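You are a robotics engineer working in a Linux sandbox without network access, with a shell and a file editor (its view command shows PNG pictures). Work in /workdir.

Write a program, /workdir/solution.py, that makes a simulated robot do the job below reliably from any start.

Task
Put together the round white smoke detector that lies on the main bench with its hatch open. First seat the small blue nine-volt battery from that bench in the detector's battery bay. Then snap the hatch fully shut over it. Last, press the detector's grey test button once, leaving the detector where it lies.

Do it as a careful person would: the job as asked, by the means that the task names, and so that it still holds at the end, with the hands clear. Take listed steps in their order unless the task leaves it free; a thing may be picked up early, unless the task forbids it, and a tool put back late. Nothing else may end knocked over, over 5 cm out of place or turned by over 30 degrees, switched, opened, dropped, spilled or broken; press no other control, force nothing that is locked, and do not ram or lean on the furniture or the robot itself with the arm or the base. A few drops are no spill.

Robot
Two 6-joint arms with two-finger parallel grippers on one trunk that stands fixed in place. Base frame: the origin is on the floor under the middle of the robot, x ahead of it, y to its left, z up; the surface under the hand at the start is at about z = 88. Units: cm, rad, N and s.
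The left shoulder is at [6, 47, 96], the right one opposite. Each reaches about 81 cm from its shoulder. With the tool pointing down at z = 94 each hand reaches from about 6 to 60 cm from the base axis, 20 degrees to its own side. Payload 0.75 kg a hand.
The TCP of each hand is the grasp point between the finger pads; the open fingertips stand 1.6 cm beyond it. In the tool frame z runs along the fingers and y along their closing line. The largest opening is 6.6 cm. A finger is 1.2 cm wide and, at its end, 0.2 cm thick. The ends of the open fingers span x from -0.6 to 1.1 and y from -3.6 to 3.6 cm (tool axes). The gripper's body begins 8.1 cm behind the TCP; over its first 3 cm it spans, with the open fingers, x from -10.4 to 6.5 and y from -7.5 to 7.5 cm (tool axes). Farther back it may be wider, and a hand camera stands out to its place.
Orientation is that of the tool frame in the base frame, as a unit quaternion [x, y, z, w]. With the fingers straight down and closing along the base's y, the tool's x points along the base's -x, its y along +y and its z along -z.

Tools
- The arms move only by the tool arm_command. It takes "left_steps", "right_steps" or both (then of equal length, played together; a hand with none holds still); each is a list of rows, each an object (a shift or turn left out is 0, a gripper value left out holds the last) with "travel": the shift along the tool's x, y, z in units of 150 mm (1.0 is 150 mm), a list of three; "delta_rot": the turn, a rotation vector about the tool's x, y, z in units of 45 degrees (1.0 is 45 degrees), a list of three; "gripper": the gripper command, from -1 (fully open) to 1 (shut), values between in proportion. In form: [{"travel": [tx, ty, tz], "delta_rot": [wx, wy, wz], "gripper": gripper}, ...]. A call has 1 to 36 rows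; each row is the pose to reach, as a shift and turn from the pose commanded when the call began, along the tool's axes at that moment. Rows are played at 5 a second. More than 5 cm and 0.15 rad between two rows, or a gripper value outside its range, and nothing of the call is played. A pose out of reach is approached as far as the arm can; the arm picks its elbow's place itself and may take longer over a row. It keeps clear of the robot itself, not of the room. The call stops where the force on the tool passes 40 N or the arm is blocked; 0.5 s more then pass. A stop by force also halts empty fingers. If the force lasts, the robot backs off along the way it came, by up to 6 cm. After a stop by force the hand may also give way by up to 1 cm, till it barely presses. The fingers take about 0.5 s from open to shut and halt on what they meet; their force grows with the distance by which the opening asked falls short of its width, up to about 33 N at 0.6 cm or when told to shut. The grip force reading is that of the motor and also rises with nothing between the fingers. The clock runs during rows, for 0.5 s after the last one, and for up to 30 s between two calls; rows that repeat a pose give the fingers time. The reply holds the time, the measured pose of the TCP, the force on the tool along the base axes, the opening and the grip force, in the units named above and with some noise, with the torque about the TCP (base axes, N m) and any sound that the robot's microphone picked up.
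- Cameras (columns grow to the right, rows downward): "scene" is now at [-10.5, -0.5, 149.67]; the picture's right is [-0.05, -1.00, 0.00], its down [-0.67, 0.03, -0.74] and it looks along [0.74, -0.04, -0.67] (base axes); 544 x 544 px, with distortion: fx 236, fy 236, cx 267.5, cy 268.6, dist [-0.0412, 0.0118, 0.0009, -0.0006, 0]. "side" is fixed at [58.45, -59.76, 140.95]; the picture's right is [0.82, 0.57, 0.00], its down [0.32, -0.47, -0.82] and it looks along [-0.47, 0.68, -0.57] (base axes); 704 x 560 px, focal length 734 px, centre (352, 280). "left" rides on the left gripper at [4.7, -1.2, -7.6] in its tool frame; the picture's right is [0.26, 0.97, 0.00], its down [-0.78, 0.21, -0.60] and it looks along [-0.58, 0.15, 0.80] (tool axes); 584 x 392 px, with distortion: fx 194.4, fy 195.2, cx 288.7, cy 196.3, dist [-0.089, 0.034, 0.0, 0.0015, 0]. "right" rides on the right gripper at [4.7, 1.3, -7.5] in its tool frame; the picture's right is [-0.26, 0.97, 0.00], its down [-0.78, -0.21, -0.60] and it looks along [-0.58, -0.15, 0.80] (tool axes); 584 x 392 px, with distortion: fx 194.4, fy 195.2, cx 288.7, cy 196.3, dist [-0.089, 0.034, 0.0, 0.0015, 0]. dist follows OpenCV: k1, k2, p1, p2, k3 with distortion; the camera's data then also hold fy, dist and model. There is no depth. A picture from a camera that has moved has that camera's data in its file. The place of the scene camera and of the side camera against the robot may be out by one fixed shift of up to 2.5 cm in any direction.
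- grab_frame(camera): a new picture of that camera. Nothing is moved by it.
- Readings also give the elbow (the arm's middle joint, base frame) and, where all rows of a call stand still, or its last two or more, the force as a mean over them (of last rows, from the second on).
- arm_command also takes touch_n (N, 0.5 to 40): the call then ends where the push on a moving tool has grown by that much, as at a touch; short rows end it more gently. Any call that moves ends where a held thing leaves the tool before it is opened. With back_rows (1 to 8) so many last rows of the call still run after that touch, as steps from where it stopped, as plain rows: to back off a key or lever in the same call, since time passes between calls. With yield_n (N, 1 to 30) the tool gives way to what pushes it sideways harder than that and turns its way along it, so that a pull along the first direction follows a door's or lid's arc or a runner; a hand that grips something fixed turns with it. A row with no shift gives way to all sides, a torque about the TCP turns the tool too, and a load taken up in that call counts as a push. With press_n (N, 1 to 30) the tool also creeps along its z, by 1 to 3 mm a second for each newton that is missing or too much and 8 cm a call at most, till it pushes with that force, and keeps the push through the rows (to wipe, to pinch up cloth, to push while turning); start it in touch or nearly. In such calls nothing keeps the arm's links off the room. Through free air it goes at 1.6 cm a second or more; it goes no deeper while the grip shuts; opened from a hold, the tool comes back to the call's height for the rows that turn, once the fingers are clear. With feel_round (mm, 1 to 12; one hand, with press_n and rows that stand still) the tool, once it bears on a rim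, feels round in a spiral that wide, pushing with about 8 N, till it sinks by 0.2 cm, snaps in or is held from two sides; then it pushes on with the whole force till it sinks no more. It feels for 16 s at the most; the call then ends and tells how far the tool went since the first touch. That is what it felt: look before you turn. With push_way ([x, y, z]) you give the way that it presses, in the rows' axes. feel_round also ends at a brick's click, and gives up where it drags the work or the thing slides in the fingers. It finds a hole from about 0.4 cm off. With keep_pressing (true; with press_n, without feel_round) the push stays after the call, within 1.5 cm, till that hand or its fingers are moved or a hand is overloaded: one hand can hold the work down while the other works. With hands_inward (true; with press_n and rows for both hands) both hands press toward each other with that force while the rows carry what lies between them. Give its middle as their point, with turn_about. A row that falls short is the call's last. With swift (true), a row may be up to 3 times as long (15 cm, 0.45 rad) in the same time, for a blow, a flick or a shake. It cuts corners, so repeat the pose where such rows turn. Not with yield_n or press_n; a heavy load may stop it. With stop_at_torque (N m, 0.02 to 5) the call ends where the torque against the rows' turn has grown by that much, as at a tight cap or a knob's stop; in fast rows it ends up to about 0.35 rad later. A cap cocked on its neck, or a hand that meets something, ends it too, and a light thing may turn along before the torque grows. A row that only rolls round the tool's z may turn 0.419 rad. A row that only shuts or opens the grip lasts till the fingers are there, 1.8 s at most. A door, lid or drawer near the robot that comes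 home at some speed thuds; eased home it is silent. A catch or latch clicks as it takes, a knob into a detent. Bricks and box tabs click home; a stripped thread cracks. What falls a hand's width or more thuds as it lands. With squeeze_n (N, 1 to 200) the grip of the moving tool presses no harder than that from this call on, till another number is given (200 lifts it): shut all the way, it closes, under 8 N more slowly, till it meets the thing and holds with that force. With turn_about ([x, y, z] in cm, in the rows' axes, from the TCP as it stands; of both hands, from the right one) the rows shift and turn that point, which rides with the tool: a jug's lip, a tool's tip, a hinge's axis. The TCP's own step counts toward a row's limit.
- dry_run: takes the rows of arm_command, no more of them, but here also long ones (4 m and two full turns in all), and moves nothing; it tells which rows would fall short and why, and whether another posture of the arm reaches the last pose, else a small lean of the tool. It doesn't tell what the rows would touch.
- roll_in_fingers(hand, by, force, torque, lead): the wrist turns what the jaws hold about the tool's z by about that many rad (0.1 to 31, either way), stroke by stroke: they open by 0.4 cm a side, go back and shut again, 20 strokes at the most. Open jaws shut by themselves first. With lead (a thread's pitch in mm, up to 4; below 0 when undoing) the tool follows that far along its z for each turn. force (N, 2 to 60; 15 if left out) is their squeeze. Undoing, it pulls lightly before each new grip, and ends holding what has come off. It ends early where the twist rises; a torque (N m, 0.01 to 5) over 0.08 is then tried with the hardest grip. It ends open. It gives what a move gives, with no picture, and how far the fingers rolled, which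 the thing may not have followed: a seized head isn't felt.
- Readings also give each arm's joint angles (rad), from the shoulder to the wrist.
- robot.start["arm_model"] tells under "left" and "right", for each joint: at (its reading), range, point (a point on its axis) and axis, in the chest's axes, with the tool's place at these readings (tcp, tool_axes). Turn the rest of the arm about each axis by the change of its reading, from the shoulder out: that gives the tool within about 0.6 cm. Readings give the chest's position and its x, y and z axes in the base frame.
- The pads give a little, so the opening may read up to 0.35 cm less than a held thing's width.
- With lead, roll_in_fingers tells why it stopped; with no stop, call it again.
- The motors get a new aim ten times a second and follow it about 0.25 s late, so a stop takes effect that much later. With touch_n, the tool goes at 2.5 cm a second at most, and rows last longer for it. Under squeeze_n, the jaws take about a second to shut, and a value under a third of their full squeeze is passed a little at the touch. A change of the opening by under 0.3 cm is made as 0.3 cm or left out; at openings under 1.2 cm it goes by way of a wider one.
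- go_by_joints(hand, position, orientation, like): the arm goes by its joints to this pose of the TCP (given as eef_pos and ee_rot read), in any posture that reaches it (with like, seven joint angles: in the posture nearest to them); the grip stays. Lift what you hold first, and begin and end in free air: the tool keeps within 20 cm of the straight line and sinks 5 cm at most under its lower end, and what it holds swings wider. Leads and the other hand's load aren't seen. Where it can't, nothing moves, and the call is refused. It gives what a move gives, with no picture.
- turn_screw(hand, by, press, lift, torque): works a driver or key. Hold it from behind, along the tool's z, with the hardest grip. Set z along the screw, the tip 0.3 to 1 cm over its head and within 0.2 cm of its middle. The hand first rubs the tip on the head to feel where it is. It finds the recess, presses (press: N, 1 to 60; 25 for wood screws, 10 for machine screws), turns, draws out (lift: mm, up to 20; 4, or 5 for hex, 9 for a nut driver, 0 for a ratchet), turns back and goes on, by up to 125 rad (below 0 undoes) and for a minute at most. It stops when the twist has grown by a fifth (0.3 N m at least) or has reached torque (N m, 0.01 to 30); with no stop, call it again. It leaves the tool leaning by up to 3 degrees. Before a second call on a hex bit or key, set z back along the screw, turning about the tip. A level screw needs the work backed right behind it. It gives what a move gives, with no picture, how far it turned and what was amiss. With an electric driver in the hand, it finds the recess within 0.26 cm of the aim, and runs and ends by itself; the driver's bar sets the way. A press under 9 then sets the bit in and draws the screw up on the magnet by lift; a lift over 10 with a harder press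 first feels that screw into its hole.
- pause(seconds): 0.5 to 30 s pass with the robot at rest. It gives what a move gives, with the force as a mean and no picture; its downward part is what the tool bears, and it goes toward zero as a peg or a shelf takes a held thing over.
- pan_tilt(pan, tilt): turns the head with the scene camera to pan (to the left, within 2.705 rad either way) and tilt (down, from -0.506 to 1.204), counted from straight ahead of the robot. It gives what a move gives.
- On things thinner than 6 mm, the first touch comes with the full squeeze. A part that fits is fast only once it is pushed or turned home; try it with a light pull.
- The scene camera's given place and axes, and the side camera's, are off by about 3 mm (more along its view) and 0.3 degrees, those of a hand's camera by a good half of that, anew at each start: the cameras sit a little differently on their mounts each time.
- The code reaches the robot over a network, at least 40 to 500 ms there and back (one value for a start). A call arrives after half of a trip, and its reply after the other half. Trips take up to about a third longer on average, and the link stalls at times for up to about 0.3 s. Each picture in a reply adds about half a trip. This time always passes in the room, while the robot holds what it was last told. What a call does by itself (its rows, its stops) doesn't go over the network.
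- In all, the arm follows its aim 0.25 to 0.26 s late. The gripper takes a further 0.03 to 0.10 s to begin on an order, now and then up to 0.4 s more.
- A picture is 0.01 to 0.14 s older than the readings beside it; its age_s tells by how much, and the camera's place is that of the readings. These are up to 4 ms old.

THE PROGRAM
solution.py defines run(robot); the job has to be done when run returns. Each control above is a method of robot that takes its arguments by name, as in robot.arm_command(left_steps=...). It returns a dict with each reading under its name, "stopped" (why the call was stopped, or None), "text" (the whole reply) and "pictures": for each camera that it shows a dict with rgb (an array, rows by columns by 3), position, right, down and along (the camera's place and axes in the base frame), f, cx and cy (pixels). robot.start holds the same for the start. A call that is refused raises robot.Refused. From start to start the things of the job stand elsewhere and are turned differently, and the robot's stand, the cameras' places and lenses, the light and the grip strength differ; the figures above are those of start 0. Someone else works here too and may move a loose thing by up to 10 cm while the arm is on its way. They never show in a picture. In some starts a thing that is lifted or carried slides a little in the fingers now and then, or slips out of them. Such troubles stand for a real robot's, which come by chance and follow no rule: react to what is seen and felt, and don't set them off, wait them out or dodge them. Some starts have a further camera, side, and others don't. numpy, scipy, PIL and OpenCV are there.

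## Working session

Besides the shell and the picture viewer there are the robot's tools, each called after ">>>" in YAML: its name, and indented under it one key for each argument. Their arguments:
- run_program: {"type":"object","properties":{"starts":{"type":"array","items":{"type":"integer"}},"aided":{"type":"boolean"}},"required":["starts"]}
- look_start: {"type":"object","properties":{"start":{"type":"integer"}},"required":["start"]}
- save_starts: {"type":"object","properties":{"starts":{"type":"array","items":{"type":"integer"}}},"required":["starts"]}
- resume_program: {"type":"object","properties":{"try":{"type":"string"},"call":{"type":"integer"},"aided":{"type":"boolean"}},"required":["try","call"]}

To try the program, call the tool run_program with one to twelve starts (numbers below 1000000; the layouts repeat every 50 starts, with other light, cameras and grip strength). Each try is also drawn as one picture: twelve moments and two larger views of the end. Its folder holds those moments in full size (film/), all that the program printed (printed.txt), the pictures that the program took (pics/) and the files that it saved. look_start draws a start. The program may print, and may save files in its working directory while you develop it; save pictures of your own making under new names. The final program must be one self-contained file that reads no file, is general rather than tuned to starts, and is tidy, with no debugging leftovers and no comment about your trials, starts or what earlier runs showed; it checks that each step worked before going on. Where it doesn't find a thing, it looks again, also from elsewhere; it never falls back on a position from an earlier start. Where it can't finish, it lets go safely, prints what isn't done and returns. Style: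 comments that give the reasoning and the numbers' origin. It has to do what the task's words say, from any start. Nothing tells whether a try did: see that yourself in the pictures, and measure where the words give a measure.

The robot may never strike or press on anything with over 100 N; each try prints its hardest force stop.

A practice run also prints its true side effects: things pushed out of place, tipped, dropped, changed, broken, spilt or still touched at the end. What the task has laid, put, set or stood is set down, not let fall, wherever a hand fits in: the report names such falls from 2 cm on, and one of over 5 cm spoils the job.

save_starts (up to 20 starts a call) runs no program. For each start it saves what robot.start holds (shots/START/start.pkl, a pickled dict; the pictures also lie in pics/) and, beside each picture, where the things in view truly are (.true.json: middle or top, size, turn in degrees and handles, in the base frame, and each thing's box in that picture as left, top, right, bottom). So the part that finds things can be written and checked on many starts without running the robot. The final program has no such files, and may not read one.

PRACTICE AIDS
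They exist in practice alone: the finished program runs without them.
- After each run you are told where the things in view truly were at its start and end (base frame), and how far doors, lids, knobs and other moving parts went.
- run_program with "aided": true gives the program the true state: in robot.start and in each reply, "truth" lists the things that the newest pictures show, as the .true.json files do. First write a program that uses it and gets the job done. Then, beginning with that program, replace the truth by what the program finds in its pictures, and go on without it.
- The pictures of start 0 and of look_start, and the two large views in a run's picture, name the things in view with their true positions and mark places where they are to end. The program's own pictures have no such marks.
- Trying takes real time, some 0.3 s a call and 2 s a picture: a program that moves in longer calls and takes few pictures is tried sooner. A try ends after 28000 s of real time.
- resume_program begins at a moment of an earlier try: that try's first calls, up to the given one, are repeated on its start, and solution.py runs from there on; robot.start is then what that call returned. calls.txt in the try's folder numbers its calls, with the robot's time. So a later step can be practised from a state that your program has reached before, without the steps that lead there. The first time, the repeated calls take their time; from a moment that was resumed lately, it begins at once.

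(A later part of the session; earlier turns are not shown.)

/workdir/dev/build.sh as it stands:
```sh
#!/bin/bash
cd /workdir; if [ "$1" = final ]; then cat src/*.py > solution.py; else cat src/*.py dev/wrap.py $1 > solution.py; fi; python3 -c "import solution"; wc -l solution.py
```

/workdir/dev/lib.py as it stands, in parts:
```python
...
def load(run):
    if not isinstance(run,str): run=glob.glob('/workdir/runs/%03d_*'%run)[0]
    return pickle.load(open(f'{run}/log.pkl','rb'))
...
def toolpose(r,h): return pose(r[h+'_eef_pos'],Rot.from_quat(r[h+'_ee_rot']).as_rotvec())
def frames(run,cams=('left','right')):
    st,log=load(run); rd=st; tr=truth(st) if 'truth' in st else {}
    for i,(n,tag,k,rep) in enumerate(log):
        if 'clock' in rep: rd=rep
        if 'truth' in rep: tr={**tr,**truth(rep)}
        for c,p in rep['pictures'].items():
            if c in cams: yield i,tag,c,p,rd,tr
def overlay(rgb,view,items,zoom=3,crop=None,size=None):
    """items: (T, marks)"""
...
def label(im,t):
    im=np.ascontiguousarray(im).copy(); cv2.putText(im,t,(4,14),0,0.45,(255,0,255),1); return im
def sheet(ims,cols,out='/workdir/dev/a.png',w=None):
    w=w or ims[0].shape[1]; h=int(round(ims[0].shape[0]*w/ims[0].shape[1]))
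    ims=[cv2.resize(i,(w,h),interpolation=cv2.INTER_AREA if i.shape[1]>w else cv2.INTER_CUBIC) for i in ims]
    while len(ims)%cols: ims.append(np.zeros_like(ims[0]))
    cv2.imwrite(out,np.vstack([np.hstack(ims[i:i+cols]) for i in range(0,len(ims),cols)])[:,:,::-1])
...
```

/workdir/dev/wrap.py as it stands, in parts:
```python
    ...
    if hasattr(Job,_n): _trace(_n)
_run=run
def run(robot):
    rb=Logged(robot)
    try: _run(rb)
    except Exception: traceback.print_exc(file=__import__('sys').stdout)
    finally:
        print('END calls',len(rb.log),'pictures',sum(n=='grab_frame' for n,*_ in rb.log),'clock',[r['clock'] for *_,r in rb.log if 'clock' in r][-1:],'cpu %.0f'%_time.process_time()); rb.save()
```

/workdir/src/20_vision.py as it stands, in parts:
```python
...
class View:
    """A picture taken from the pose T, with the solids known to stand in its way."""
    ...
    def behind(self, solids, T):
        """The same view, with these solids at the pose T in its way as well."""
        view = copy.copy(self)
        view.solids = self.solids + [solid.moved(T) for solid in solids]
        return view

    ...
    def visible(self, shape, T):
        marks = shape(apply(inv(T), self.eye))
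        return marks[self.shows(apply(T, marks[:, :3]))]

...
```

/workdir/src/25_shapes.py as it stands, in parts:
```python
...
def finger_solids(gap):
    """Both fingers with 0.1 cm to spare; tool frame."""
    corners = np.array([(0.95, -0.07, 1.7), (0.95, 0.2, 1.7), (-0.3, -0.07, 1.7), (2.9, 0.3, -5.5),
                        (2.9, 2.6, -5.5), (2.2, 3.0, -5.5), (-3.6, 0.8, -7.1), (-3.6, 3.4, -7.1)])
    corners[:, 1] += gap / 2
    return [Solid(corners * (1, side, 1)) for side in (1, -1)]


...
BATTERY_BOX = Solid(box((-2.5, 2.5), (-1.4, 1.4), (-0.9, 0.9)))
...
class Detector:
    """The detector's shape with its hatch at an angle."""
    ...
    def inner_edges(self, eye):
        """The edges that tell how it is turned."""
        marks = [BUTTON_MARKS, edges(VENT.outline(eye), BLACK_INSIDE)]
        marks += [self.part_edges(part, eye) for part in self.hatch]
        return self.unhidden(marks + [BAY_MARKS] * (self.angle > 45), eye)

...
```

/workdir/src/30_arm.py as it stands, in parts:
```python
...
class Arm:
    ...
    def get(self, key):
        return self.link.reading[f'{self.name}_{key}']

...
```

```bash
cd /workdir; grep -v "see_detector" runs/013_start14/printed.txt | cut -c1-260 | head -50; echo; grep -v "see_detector" runs/013_start0/printed.txt | cut -c1-260 | head -70
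```

```text
>> survey #4 t=6
>> inspect_detector #6 t=8
   #8 r inspect_detector=ok gap 6.60| bat - | det [39.36 10.73 87.9 ] y-90 l2 | rel - | TRUE bat [ 34.3 -13.9  88.8] y-110 l0 det [40. 10.] y-90 h105 rel [23.9 -5.7  0.8]
>> locate_battery #8 t=13
   #10 r locate_battery=None gap 6.60| bat [ 33.73 -12.72  87.93] y-111 l3 | det [39.36 10.73 87.9 ] y-90 l2 | rel [23.43 -5.7   0.81] y-21 l2 | TRUE bat [ 34.3 -13.9  88.8] y-110 l0 det [40. 10.] y-90 h105 rel [23.9 -5.7  0.8]
>> plan #10 t=17
   plan right yaw 0 tilt 0 [28.48  2.64 88.75] y-100 l0
>> pick #10 t=17
   #12 r look=False gap 5.01| bat [ 33.6  -12.87  88.51] y-111 l5 | det [39.23 10.59 88.48] y-90 l2 | rel [23.43 -5.7   0.81] y-21 l2 | TRUE bat [ 34.3 -13.9  88.8] y-110 l0 det [40. 10.] y-90 h105 rel [23.9 -5.7  0.8]
   #14 r look=False gap 5.01| bat [ 33.98 -13.35  88.3 ] y-112 l3 | det [39.61 10.11 88.27] y-90 l2 | rel [23.43 -5.7   0.81] y-22 l2 | TRUE bat [ 34.3 -13.9  88.8] y-110 l0 det [40. 10.] y-90 h105 rel [23.9 -5.7  0.8]
   #16 r look=False gap 5.01| bat [ 34.08 -13.55  88.48] y-112 l2 | det [39.71  9.9  88.45] y-90 l2 | rel [23.43 -5.7   0.81] y-22 l2 | TRUE bat [ 34.3 -13.9  88.8] y-110 l0 det [40. 10.] y-90 h105 rel [23.9 -5.7  0.8]
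   #20 r look=False gap 2.50| bat [ 34.41 -13.48  91.82] y-113 l3 | det [39.71  9.9  88.45] y-90 l2 | rel [23.23 -5.43  4.15] y-23 l2 | TRUE bat [ 34.7 -13.9  92.2] y-111 l1 det [40. 10.] y-90 h105 rel [23.9 -5.3  4.2]
>> set_down #20 t=35
   #22 r look=False gap 2.50| bat [28.4   2.57 91.07] y-100 l1 | det [39.71  9.9  88.45] y-90 l2 | rel [  7.21 -11.38   2.69] y-10 l3 | TRUE bat [28.6  2.2 91.6] y-99 l2 det [40. 10.] y-90 h105 rel [  7.8 -11.4   3.6]
   #26 r look=True gap 4.90| bat [28.33  2.8  88.22] y-100 l2 | det [40.57 11.95 86.22] y-88 l4 | rel [  8.72 -12.6    1.62] y-12 l3 | TRUE bat [28.7  2.3 88.8] y-99 l0 det [40. 10.] y-90 h105 rel [  7.7 -11.3   0.8]
>> plan #26 t=46
   plan left yaw 90 tilt 25 -
>> inspect_detector #26 t=46
   #30 l inspect_detector=ok gap 6.60| bat [27.85  0.71 89.92] y-100 l2 | det [40.09  9.85 87.92] y-89 l1 | rel [  8.98 -12.3    2.32] y-11 l3 | TRUE bat [28.7  2.3 88.8] y-99 l0 det [40. 10.] y-90 h105 rel [  7.7 -11.3   0.8]
>> plan #30 t=56
   plan left yaw 90 tilt 25 -
>> pick #30 t=56
   #34 l look=True gap 6.60| bat [28.59  1.8  89.31] y-99 l4 | det [39.92  9.5  87.94] y-89 l1 | rel [  7.61 -11.37   1.58] y-9 l6 | TRUE bat [28.7  2.3 88.8] y-99 l0 det [40. 10.] y-90 h105 rel [  7.7 -11.3   0.8]
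   #36 l look=False gap 6.60| bat [28.47  1.84 88.96] y-99 l2 | det [39.8   9.55 87.58] y-89 l1 | rel [  7.61 -11.37   1.58] y-9 l3 | TRUE bat [28.7  2.3 88.8] y-99 l0 det [40. 10.] y-90 h105 rel [  7.7 -11.3   0.8]
   #38 l look=False gap 6.60| bat [28.44  1.86 88.96] y-99 l1 | det [39.77  9.56 87.58] y-89 l1 | rel [  7.61 -11.37   1.58] y-10 l1 | TRUE bat [28.7  2.3 88.8] y-99 l0 det [40. 10.] y-90 h105 rel [  7.7 -11.3   0.8]
   #41 l look=False gap 4.76| bat [28.36  1.84 91.48] y-99 l1 | det [39.77  9.56 87.58] y-89 l1 | rel [  7.65 -11.39   4.09] y-10 l1 | TRUE bat [28.6  2.3 91.4] y-99 l0 det [40. 10.] y-90 h105 rel [  7.7 -11.4   3.4]
>> insert #41 t=81
   #43 l look=True gap 4.76| bat [30.02  9.03 91.19] y-90 l2 | det [39.81  9.49 88.13] y-90 l2 | rel [ 0.52 -9.69  3.34] y0 l0 | TRUE bat [30.2  9.5 91.1] y-90 l1 det [40. 10.] y-90 h105 rel [ 0.5 -9.8  3.1]
   #44 {'stopped': 'stopped in row 5 (left hand): the held thing left the tool; the commanded pose is now the measured one', 'stopped in row 5 (left hand)': 'the held thing left the tool; the commanded pose is now the measured one'}
Trying again: the battery has slipped from the fingers.
>> let_go #44 t=87
>> locate_battery #45 t=89
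   #48 l locate_battery=None gap 6.60| bat [31.41  8.99 88.89] y-76 l2 | det [40.04  9.47 88.21] y-90 l2 | rel [ 0.47 -8.61  0.88] y14 l2 | TRUE bat [31.4  9.6 88.8] y-76 l0 det [40. 10.] y-90 h105 rel [ 0.4 -8.6  0.8]
>> plan #48 t=93
   plan left yaw 90 tilt 25 -
>> pick #48 t=93
   #50 l look=True gap 6.60| bat [31.42  9.09 89.51] y-76 l2 | det [40.04  9.5  88.18] y-90 l1 | rel [ 0.4  -8.59  1.51] y14 l2 | TRUE bat [31.4  9.6 88.8] y-76 l0 det [40. 10.] y-90 h105 rel [ 0.4 -8.6  0.8]
   #52 l look=True gap 6.60| bat [31.23  9.08 88.99] y-76 l2 | det [39.84  9.47 88.14] y-90 l2 | rel [ 0.42 -8.58  1.07] y14 l2 | TRUE bat [31.4  9.6 88.8] y-76 l0 det [40. 10.] y-90 h105 rel [ 0.4 -8.6  0.8]
   #54 l look=True gap 6.60| bat [31.19  9.08 88.9 ] y-76 l2 | det [39.81  9.5  88.16] y-92 l1 | rel [ 0.75 -8.58  0.89] y16 l1 | TRUE bat [31.4  9.6 88.8] y-76 l0 det [40. 10.] y-90 h105 rel [ 0.4 -8.6  0.8]
   #57 l look=True gap 4.76| bat [31.21  9.16 91.32] y-76 l2 | det [39.81  9.52 88.06] y-90 l2 | rel [ 0.44 -8.52  3.45] y14 l2 | TRUE bat [31.4  9.6 91.3] y-76 l0 det [40. 10.] y-90 h105 rel [ 0.4 -8.6  3.3]
>> insert #57 t=108
   #59 l look=True gap 4.76| bat [30.27  9.16 91.77] y-90 l2 | det [39.86  9.5  88.12] y-90 l2 | rel [ 0.41 -9.47  3.96] y-0 l1 | TRUE bat [30.4  9.6 91.7] y-90 l2 det [40. 10.] y-90 h105 rel [ 0.4 -9.6  3.7]
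   #61 l look=True gap 4.76| bat [37.46  9.27 92.85] y-90 l2 | det [39.85  9.54 88.07] y-90 l1 | rel [ 0.34 -2.3   4.82] y-0 l1 | TRUE bat [37.6  9.7 92.8] y-90 l1 det [40. 10.] y-90 h105 rel [ 0.3 -2.4  4.8]
   #63 l look=True gap 4.76| bat [37.77  9.33 93.04] y-90 l1 | det [39.86  9.57 88.05] y-90 l1 | rel [ 0.3  -2.    5.01] y0 l0 | TRUE bat [37.9  9.7 92.9] y-90 l2 det [40. 10.] y-90 h105 rel [ 0.3 -2.1  4.9]
   #65 l look=True gap 4.76| bat [37.86  9.28 92.19] y-90 l1 | det [39.85  9.53 88.1 ] y-90 l1 | rel [ 0.31 -1.92  4.11] y0 l1 | TRUE bat [38.   9.7 92. ] y-90 l1 det [40. 10.] y-90 h105 rel [ 0.3 -2.   4. ]
   #68 l look=True gap 5.36| bat [37.84  9.74 90.26] y-90 l1 | det [39.88  9.62 88.06] y-90 l1 | rel [-0.09 -2.01  2.23] y0 l2 | TRUE bat [38.  10.1 90. ] y-90 l0 det [40.  10.1] y-90 h105 rel [ 0. -2.  2.]
>> shut_hatch #68 t=126
>> sweep_hatch #68 t=126
   #73 {'heard': 'click'}
   #76 l see_hatch=raised gap 6.58| bat [37.84  9.74 90.26] y-90 l1 | det [40.07  9.74 88.  ] y-89 l2 | rel [ 0.03 -2.29  2.21] y-0 l3 | TRUE bat [37.9 10.  90. ] y-90 l0 det [40. 10.] y-90 h-0 rel [ 0.  -2.1  2. ]

>> survey #4 t=4
>> inspect_detector #6 t=6
   #8 r inspect_detector=ok gap 6.60| bat - | det [39.9  -1.1  87.61] y-89 l2 | rel - | TRUE bat [ 29.1 -27.3  88.8] y-115 l0 det [40.  0.] y-90 h105 rel [ 27.3 -10.9   0.8]
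>> locate_battery #8 t=11
   #10 r locate_battery=None gap 6.60| bat [ 28.57 -27.75  88.41] y-113 l2 | det [39.9  -1.1  87.61] y-89 l2 | rel [ 26.45 -11.8   -0.35] y-24 l4 | TRUE bat [ 29.1 -27.3  88.8] y-115 l0 det [40.  0.] y-90 h105 rel [ 27.3 -10.9   0.8]
>> plan #10 t=15
   plan right yaw 90 tilt 25 -
>> pick #10 t=15
   #13 r look=False gap 6.60| bat [ 29.64 -28.63  88.93] y-115 l4 | det [40.97 -1.98 88.13] y-89 l2 | rel [ 26.45 -11.8   -0.35] y-26 l6 | TRUE bat [ 29.1 -27.3  88.8] y-115 l0 det [40.  0.] y-90 h105 rel [ 27.3 -10.9   0.8]
   #15 r look=False gap 6.60| bat [ 29.82 -28.24  88.69] y-115 l2 | det [41.15 -1.59 87.89] y-89 l2 | rel [ 26.45 -11.8   -0.35] y-26 l0 | TRUE bat [ 29.1 -27.3  88.8] y-115 l0 det [40.  0.] y-90 h105 rel [ 27.3 -10.9   0.8]
   #17 r look=False gap 6.60| bat [ 29.9  -28.11  88.84] y-115 l2 | det [41.22 -1.46 88.04] y-89 l2 | rel [ 26.45 -11.8   -0.35] y-26 l1 | TRUE bat [ 29.1 -27.3  88.8] y-115 l0 det [40.  0.] y-90 h105 rel [ 27.3 -10.9   0.8]
   #21 r look=False gap 4.78| bat [ 30.06 -27.82  91.61] y-115 l2 | det [41.22 -1.46 88.04] y-89 l2 | rel [ 26.26 -11.69   2.43] y-26 l2 | TRUE bat [ 29.4 -27.   91.8] y-115 l1 det [40.  0.] y-90 h105 rel [ 27.  -10.6   3.8]
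>> insert #21 t=35
   #23 r look=True gap 4.78| bat [31.6  -1.93 91.93] y-88 l4 | det [40.73 -1.13 87.72] y-88 l5 | rel [ 0.64 -9.44  3.51] y0 l4 | TRUE bat [30.9 -1.1 92.2] y-88 l1 det [40.  0.] y-90 h105 rel [ 1.1 -9.1  4.2]
   #25 r look=False gap 4.78| bat [39.03 -1.42 92.77] y-88 l5 | det [40.73 -1.13 87.72] y-88 l5 | rel [ 0.38 -2.08  4.91] y-0 l1 | TRUE bat [38.5 -0.6 93.1] y-88 l5 det [40.  0.] y-90 h105 rel [ 0.6 -1.5  5.1]
   #27 r look=False gap 4.78| bat [39.32 -1.56 92.55] y-89 l5 | det [40.73 -1.13 87.72] y-88 l5 | rel [ 0.52 -1.77  4.7 ] y-0 l1 | TRUE bat [38.8 -0.7 92.9] y-89 l4 det [40.  0.] y-90 h105 rel [ 0.7 -1.2  4.9]
   #29 r look=False gap 4.78| bat [39.05 -1.47 92.4 ] y-89 l3 | det [40.73 -1.13 87.72] y-88 l5 | rel [ 0.42 -2.03  4.54] y-0 l2 | TRUE bat [38.5 -0.7 92.7] y-88 l4 det [40.  0.] y-90 h105 rel [ 0.7 -1.5  4.7]
   #31 r look=False gap 4.78| bat [39.04 -1.57 92.77] y-88 l6 | det [40.73 -1.13 87.72] y-88 l5 | rel [ 0.52 -2.07  4.9 ] y0 l2 | TRUE bat [38.5 -0.8 93.1] y-88 l6 det [40.  0.] y-90 h105 rel [ 0.8 -1.5  5.1]
   #33 r look=False gap 4.78| bat [39.13 -1.36 92.79] y-88 l5 | det [40.73 -1.13 87.72] y-88 l5 | rel [ 0.32 -1.98  4.93] y-0 l1 | TRUE bat [38.6 -0.5 93.1] y-88 l5 det [40.  0.] y-90 h105 rel [ 0.5 -1.4  5.1]
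   #35 r look=False gap 4.78| bat [38.96 -1.45 92.34] y-89 l3 | det [40.73 -1.13 87.72] y-88 l5 | rel [ 0.39 -2.12  4.47] y-0 l1 | TRUE bat [38.4 -0.6 92.7] y-88 l4 det [40.  0.] y-90 h105 rel [ 0.6 -1.6  4.7]
   #37 r look=False gap 4.78| bat [39.09 -1.58 92.82] y-88 l6 | det [40.73 -1.13 87.72] y-88 l5 | rel [ 0.54 -2.02  4.95] y0 l2 | TRUE bat [38.6 -0.8 93.1] y-88 l6 det [40.  0.] y-90 h105 rel [ 0.8 -1.4  5.1]
   #39 r look=False gap 4.78| bat [39.24 -1.45 92.28] y-88 l4 | det [40.73 -1.13 87.72] y-88 l5 | rel [ 0.4  -1.83  4.43] y0 l0 | TRUE bat [38.7 -0.7 92.6] y-88 l5 det [40.  0.] y-90 h105 rel [ 0.7 -1.3  4.6]
   #41 r look=False gap 4.78| bat [38.97 -1.67 92.51] y-88 l5 | det [40.73 -1.13 87.72] y-88 l5 | rel [ 0.62 -2.13  4.63] y-0 l1 | TRUE bat [38.4 -0.9 92.8] y-88 l5 det [40.  0.] y-90 h105 rel [ 0.9 -1.6  4.8]
   #43 r look=False gap 4.78| bat [39.08 -1.36 92.75] y-89 l4 | det [40.73 -1.13 87.72] y-88 l5 | rel [ 0.32 -2.02  4.89] y-0 l1 | TRUE bat [38.6 -0.5 93.1] y-88 l5 det [40.  0.] y-90 h105 rel [ 0.5 -1.4  5.1]
Trying again: the battery would not go into the bay.
>> let_go #43 t=57
   #45 r look=False gap 4.78| bat [39.02 -1.43 93.98] y-88 l5 | det [40.73 -1.13 87.72] y-88 l5 | rel [ 0.43 -2.17  6.11] y-0 l1 | TRUE bat [38.5 -0.6 94.3] y-88 l5 det [40.  0.] y-90 h105 rel [ 0.6 -1.5  6.3]
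>> set_down #45 t=59
   #47 r look=True gap 4.78| bat [30.52 -7.3  90.94] y-88 l2 | det [40.93 -0.86 87.04] y-88 l3 | rel [  6.2  -10.76   3.32] y-0 l4 | TRUE bat [29.7 -6.5 91.2] y-88 l4 det [40.  0.] y-90 h105 rel [  6.5 -10.3   3.2]
   #51 r look=True gap 6.56| bat [30.43 -7.39 88.53] y-88 l3 | det [41.01 -0.66 86.77] y-87 l3 | rel [  6.26 -10.94   1.14] y-1 l4 | TRUE bat [29.6 -6.4 88.8] y-88 l0 det [40.  0.] y-90 h105 rel [  6.4 -10.4   0.8]
>> locate_battery #52 t=69
   #55 r locate_battery=None gap 6.56| bat [30.3  -7.8  88.76] y-89 l2 | det [40.68 -1.53 87.31] y-90 l2 | rel [  6.32 -10.39   1.1 ] y1 l1 | TRUE bat [29.6 -6.4 88.8] y-88 l0 det [40.  0.] y-90 h105 rel [  6.4 -10.4   0.8]
>> plan #55 t=72
   plan right yaw 90 tilt 25 -
>> pick #55 t=72
   #57 r look=True gap 6.56| bat [30.27 -7.83 89.05] y-88 l3 | det [40.66 -1.59 87.41] y-90 l2 | rel [  6.34 -10.36   1.35] y2 l1 | TRUE bat [29.6 -6.4 88.8] y-88 l0 det [40.  0.] y-90 h105 rel [  6.4 -10.4   0.8]
   #59 r look=True gap 6.56| bat [30.47 -7.38 88.59] y-88 l3 | det [40.95 -0.87 87.13] y-90 l1 | rel [  6.44 -10.54   1.37] y2 l2 | TRUE bat [29.6 -6.4 88.8] y-88 l0 det [40.  0.] y-90 h105 rel [  6.4 -10.4   0.8]
   #61 r look=True gap 6.56| bat [30.49 -7.23 88.67] y-88 l3 | det [40.97 -0.69 87.15] y-89 l1 | rel [  6.31 -10.65   1.28] y1 l3 | TRUE bat [29.6 -6.4 88.8] y-88 l0 det [40.  0.] y-90 h105 rel [  6.4 -10.4   0.8]
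   #64 r look=True gap 4.78| bat [30.36 -7.65 91.02] y-88 l4 | det [40.88 -0.91 87.1 ] y-89 l3 | rel [  6.6  -10.8    3.34] y1 l3 | TRUE bat [29.6 -6.8 91.2] y-88 l1 det [40.  0.] y-90 h105 rel [  6.8 -10.4   3.2]
>> insert #64 t=80
   #66 r look=True gap 4.78| bat [31.47 -1.25 91.21] y-88 l3 | det [40.7  -1.02 87.62] y-90 l2 | rel [ 0.35 -9.21  3.62] y2 l2 | TRUE bat [30.7 -0.4 91.4] y-88 l3 det [40.  0.] y-90 h105 rel [ 0.4 -9.3  3.4]
   #68 r look=True gap 4.78| bat [38.68 -1.36 92.64] y-90 l1 | det [40.55 -1.07 87.68] y-90 l2 | rel [ 0.51 -1.9   4.93] y-0 l1 | TRUE bat [38.1 -0.6 92.9] y-90 l2 det [40.  0.] y-90 h105 rel [ 0.6 -1.9  4.9]
   #70 r look=True gap 4.78| bat [38.65 -1.36 91.94] y-90 l3 | det [40.56 -1.03 87.66] y-90 l2 | rel [ 0.51 -1.93  4.26] y-0 l1 | TRUE bat [38.  -0.5 92.2] y-90 l1 det [40.  0.] y-90 h105 rel [ 0.5 -2.   4.2]
   #73 r look=True gap 5.37| bat [38.69 -1.64 90.48] y-89 l31 | det [40.53 -1.12 87.64] y-90 l2 | rel [ 0.65 -1.84  2.81] y1 l28 | TRUE bat [38.1 -0.7 91.1] y-89 l29 det [40.  0.] y-90 h105 rel [ 0.7 -1.9  3.1]
>> push_home #73 t=91
   #79 r look=True gap 6.60| bat [38.83 -0.84 90.36] y-89 l3 | det [40.63 -0.97 87.69] y-90 l2 | rel [-0.01 -1.82  2.66] y1 l1 | TRUE bat [38.3  0.2 90. ] y-90 l0 det [40.2  0.2] y-90 h105 rel [-0.  -1.9  2. ]
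>> push_home #79 t=99
   #85 r look=raised gap 6.60| bat [38.83 -0.84 90.36] y-89 l3 | det [40.84 -0.75 87.69] y-90 l2 | rel [ 0.21 -2.03  2.65] y1 l1 | TRUE bat [38.4  0.5 90. ] y-90 l0 det [40.4  0.4] y-90 h105 rel [-0.1 -2.   2. ]
Trying again: the battery is not in sight.
>> let_go #85 t=107
>> locate_battery #86 t=109
>> survey #91 t=116
>> inspect_detector #94 t=122
   #96 r inspect_detector=ok gap 6.60| bat - | det [40.55 -0.98 87.57] y-89 l3 | rel - | TRUE bat [38.4  0.5 90. ] y-90 l0 det [40.4  0.4] y-90 h105 rel [-0.1 -2.   2. ]
   #101 r locate_battery=None gap 6.60| bat [38.25 -0.55 90.06] y-86 l3 | det [40.24 -0.67 87.52] y-89 l3 | rel [-0.09 -2.09  2.47] y3 l5 | TRUE bat [38.4  0.5 90. ] y-90 l0 det [40.4  0.4] y-90 h105 rel [-0.1 -2.   2. ]
>> push_home #101 t=134
   #108 r look=True gap 6.60| bat [39.21 -0.37 90.07] y-90 l1 | det [41.1  -0.55 87.69] y-90 l2 | rel [-0.08 -1.89  2.38] y0 l3 | TRUE bat [38.6  0.7 90. ] y-90 l0 det [40.5  0.7] y-90 h105 rel [-0.  -1.9  2. ]
>> shut_hatch #108 t=152
>> sweep_hatch #108 t=152
   #116 r see_hatch=raised gap 6.60| bat [39.21 -0.37 90.07] y-90 l1 | det [40.32 -0.28 87.54] y-88 l5 | rel [ 0.09 -1.33  2.42] y-1 l6 | TRUE bat [38.6  0.8 90. ] y-89 l0 det [40.5  0.8] y-89 h4 rel [-0.03 -1.9   2.  ]
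Traceback (most recent call last):
  File "solution.py", line 1315, in run
    try: _run(rb)
         ~~~~^^^^
  File "solution.py", line 1266, in run
    job.shut_hatch()
    ~~~~~~~~~~~~~~^^
  File "solution.py", line 1295, in g
    out=f(self,*a,**k); return out
  File "solution.py", line 1236, in shut_hatch
```

View /workdir/runs/013_start0/film.png

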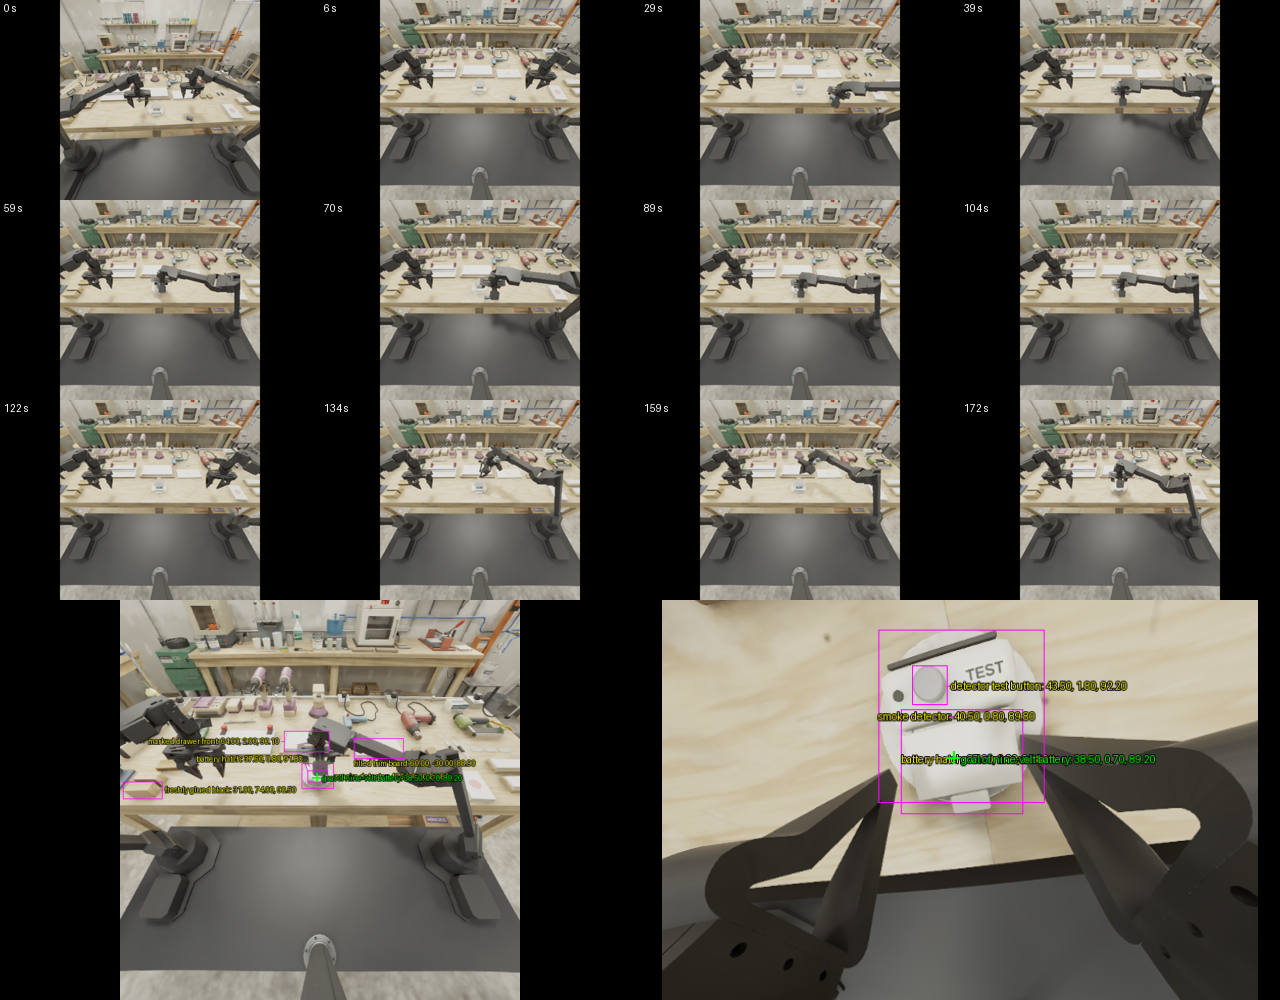

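```bash
cd /workdir; sed -i 's/\[BAY_MARKS\] \* (self.angle > 45)/([BAY_MARKS] if self.angle > 45 else [])/' src/25_shapes.py
cat >> dev/lib.py <<'EOF'
def rundir(r,s): return '/workdir/runs/%03d_start%d'%(r,s)
def noted(d):
    """yield i, tag, hand, picture, view, note, truth for each noted picture"""
    notes=pickle.load(open(d+'/notes.pkl','rb'))
    mounts={}
    fr=list(frames(d))
    for i,tag,c,p,rd,tr in fr:
        if i in notes and notes[i]['mount'] is not None: mounts[c]=notes[i]['mount']
    last=None
    for i,tag,c,p,rd,tr in fr:
        if i<2 or c not in mounts: continue
        T=toolpose(rd,c); v=View(p,T@mounts[c]).behind(finger_solids(rd[c+'_finger_gap']),T); v.tool=T; v.gap=rd[c+'_finger_gap']
        yield i,tag,c,p,v,notes.get(i),tr
EOF
cat > dev/show.py <<'EOF'
exec(open('/workdir/dev/lib.py').read())
r,s=int(sys.argv[1]),int(sys.argv[2]); want=[int(x)-1 for x in sys.argv[3].split(',')]; what=sys.argv[4] if len(sys.argv)>4 else 'db'
ims=[]
for i,tag,c,p,v,n,tr in noted(rundir(r,s)):
    if i not in want: continue
    if n is None or what=='raw':
        ims.append(label(cv2.resize(p['rgb'][:, 96:488],(560,560)),f'#{i+1} {tag}')); continue
    sh=Detector(n['angle']); items=[]
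    if 'd' in what:
        vv=v.behind([BATTERY_BOX],n['battery']) if n['battery'] is not None else v
        items.append((n['detector'],vv.visible(sh.edges,n['detector'])))
    if 'b' in what and n['battery'] is not None:
        items.append((n['battery'],v.behind(sh.solids,n['detector']).visible(battery_edges,n['battery'])))
    ims.append(label(overlay(p['rgb'],v,items,size=560),f'#{i+1} {tag}'))
sheet(ims,min(3,len(ims)))
EOF
python3 dev/show.py 13 0 23,25,68,73,79,85
```

```text
(no output)
```

View /workdir/dev/a.png

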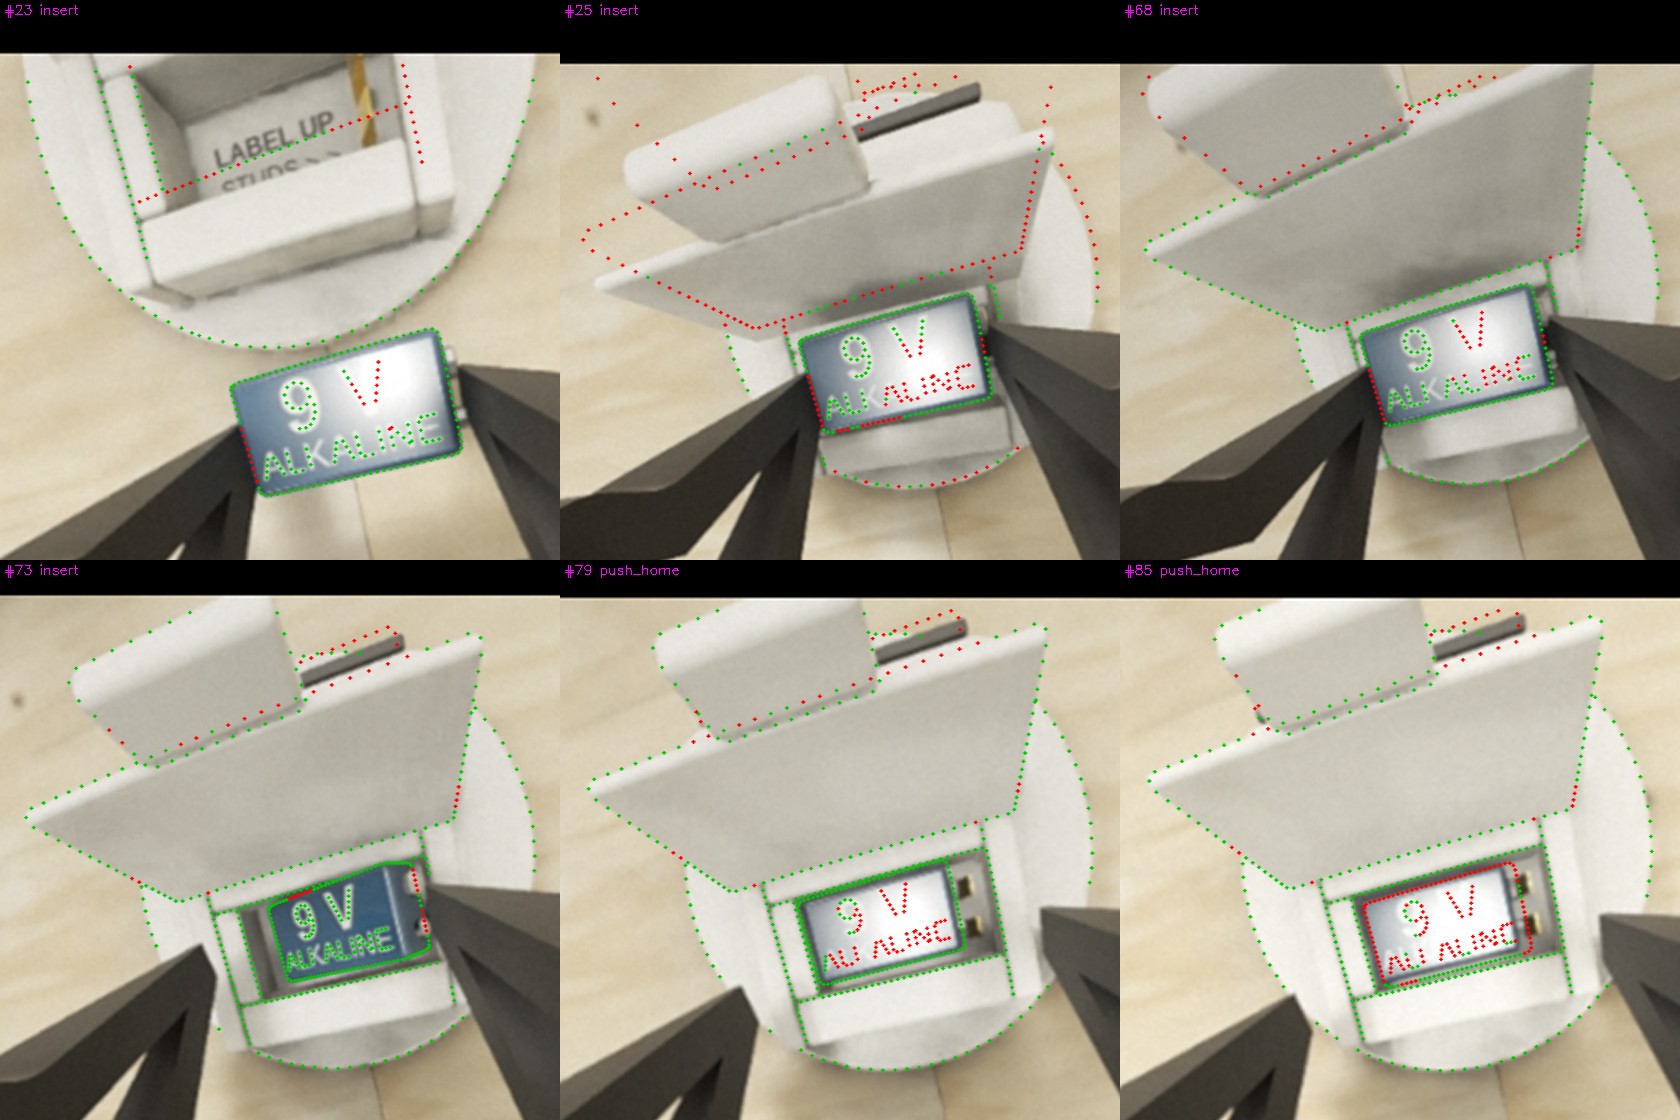

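```bash
cd /workdir; python3 - <<'EOF'
p='dev/wrap.py'; s=open(p).read()
s=s.replace("        print('END calls'","        print('\\n'*3+'.'*3000+'\\n'+'\\n'.join(_lines))\n        print('END calls'")
s=s.replace("_run=run\n","""_run=run
_lines=[]; _print=print
def print(*a,**k):
    t=' '.join(map(str,a))
    if t.startswith(('Trying','Not ','Done','The ')) or ('{' in t and '#' in t[:6]): _lines.append(t[:110])
    _print(*a,**k)
""")
s=s.replace("'\\n'*3+'.'*3000+'\\n'+","' '*2500+'\\n'+")
open(p,'w').write(s)
EOF
dev/build.sh
```

```text
1324 solution.py
```

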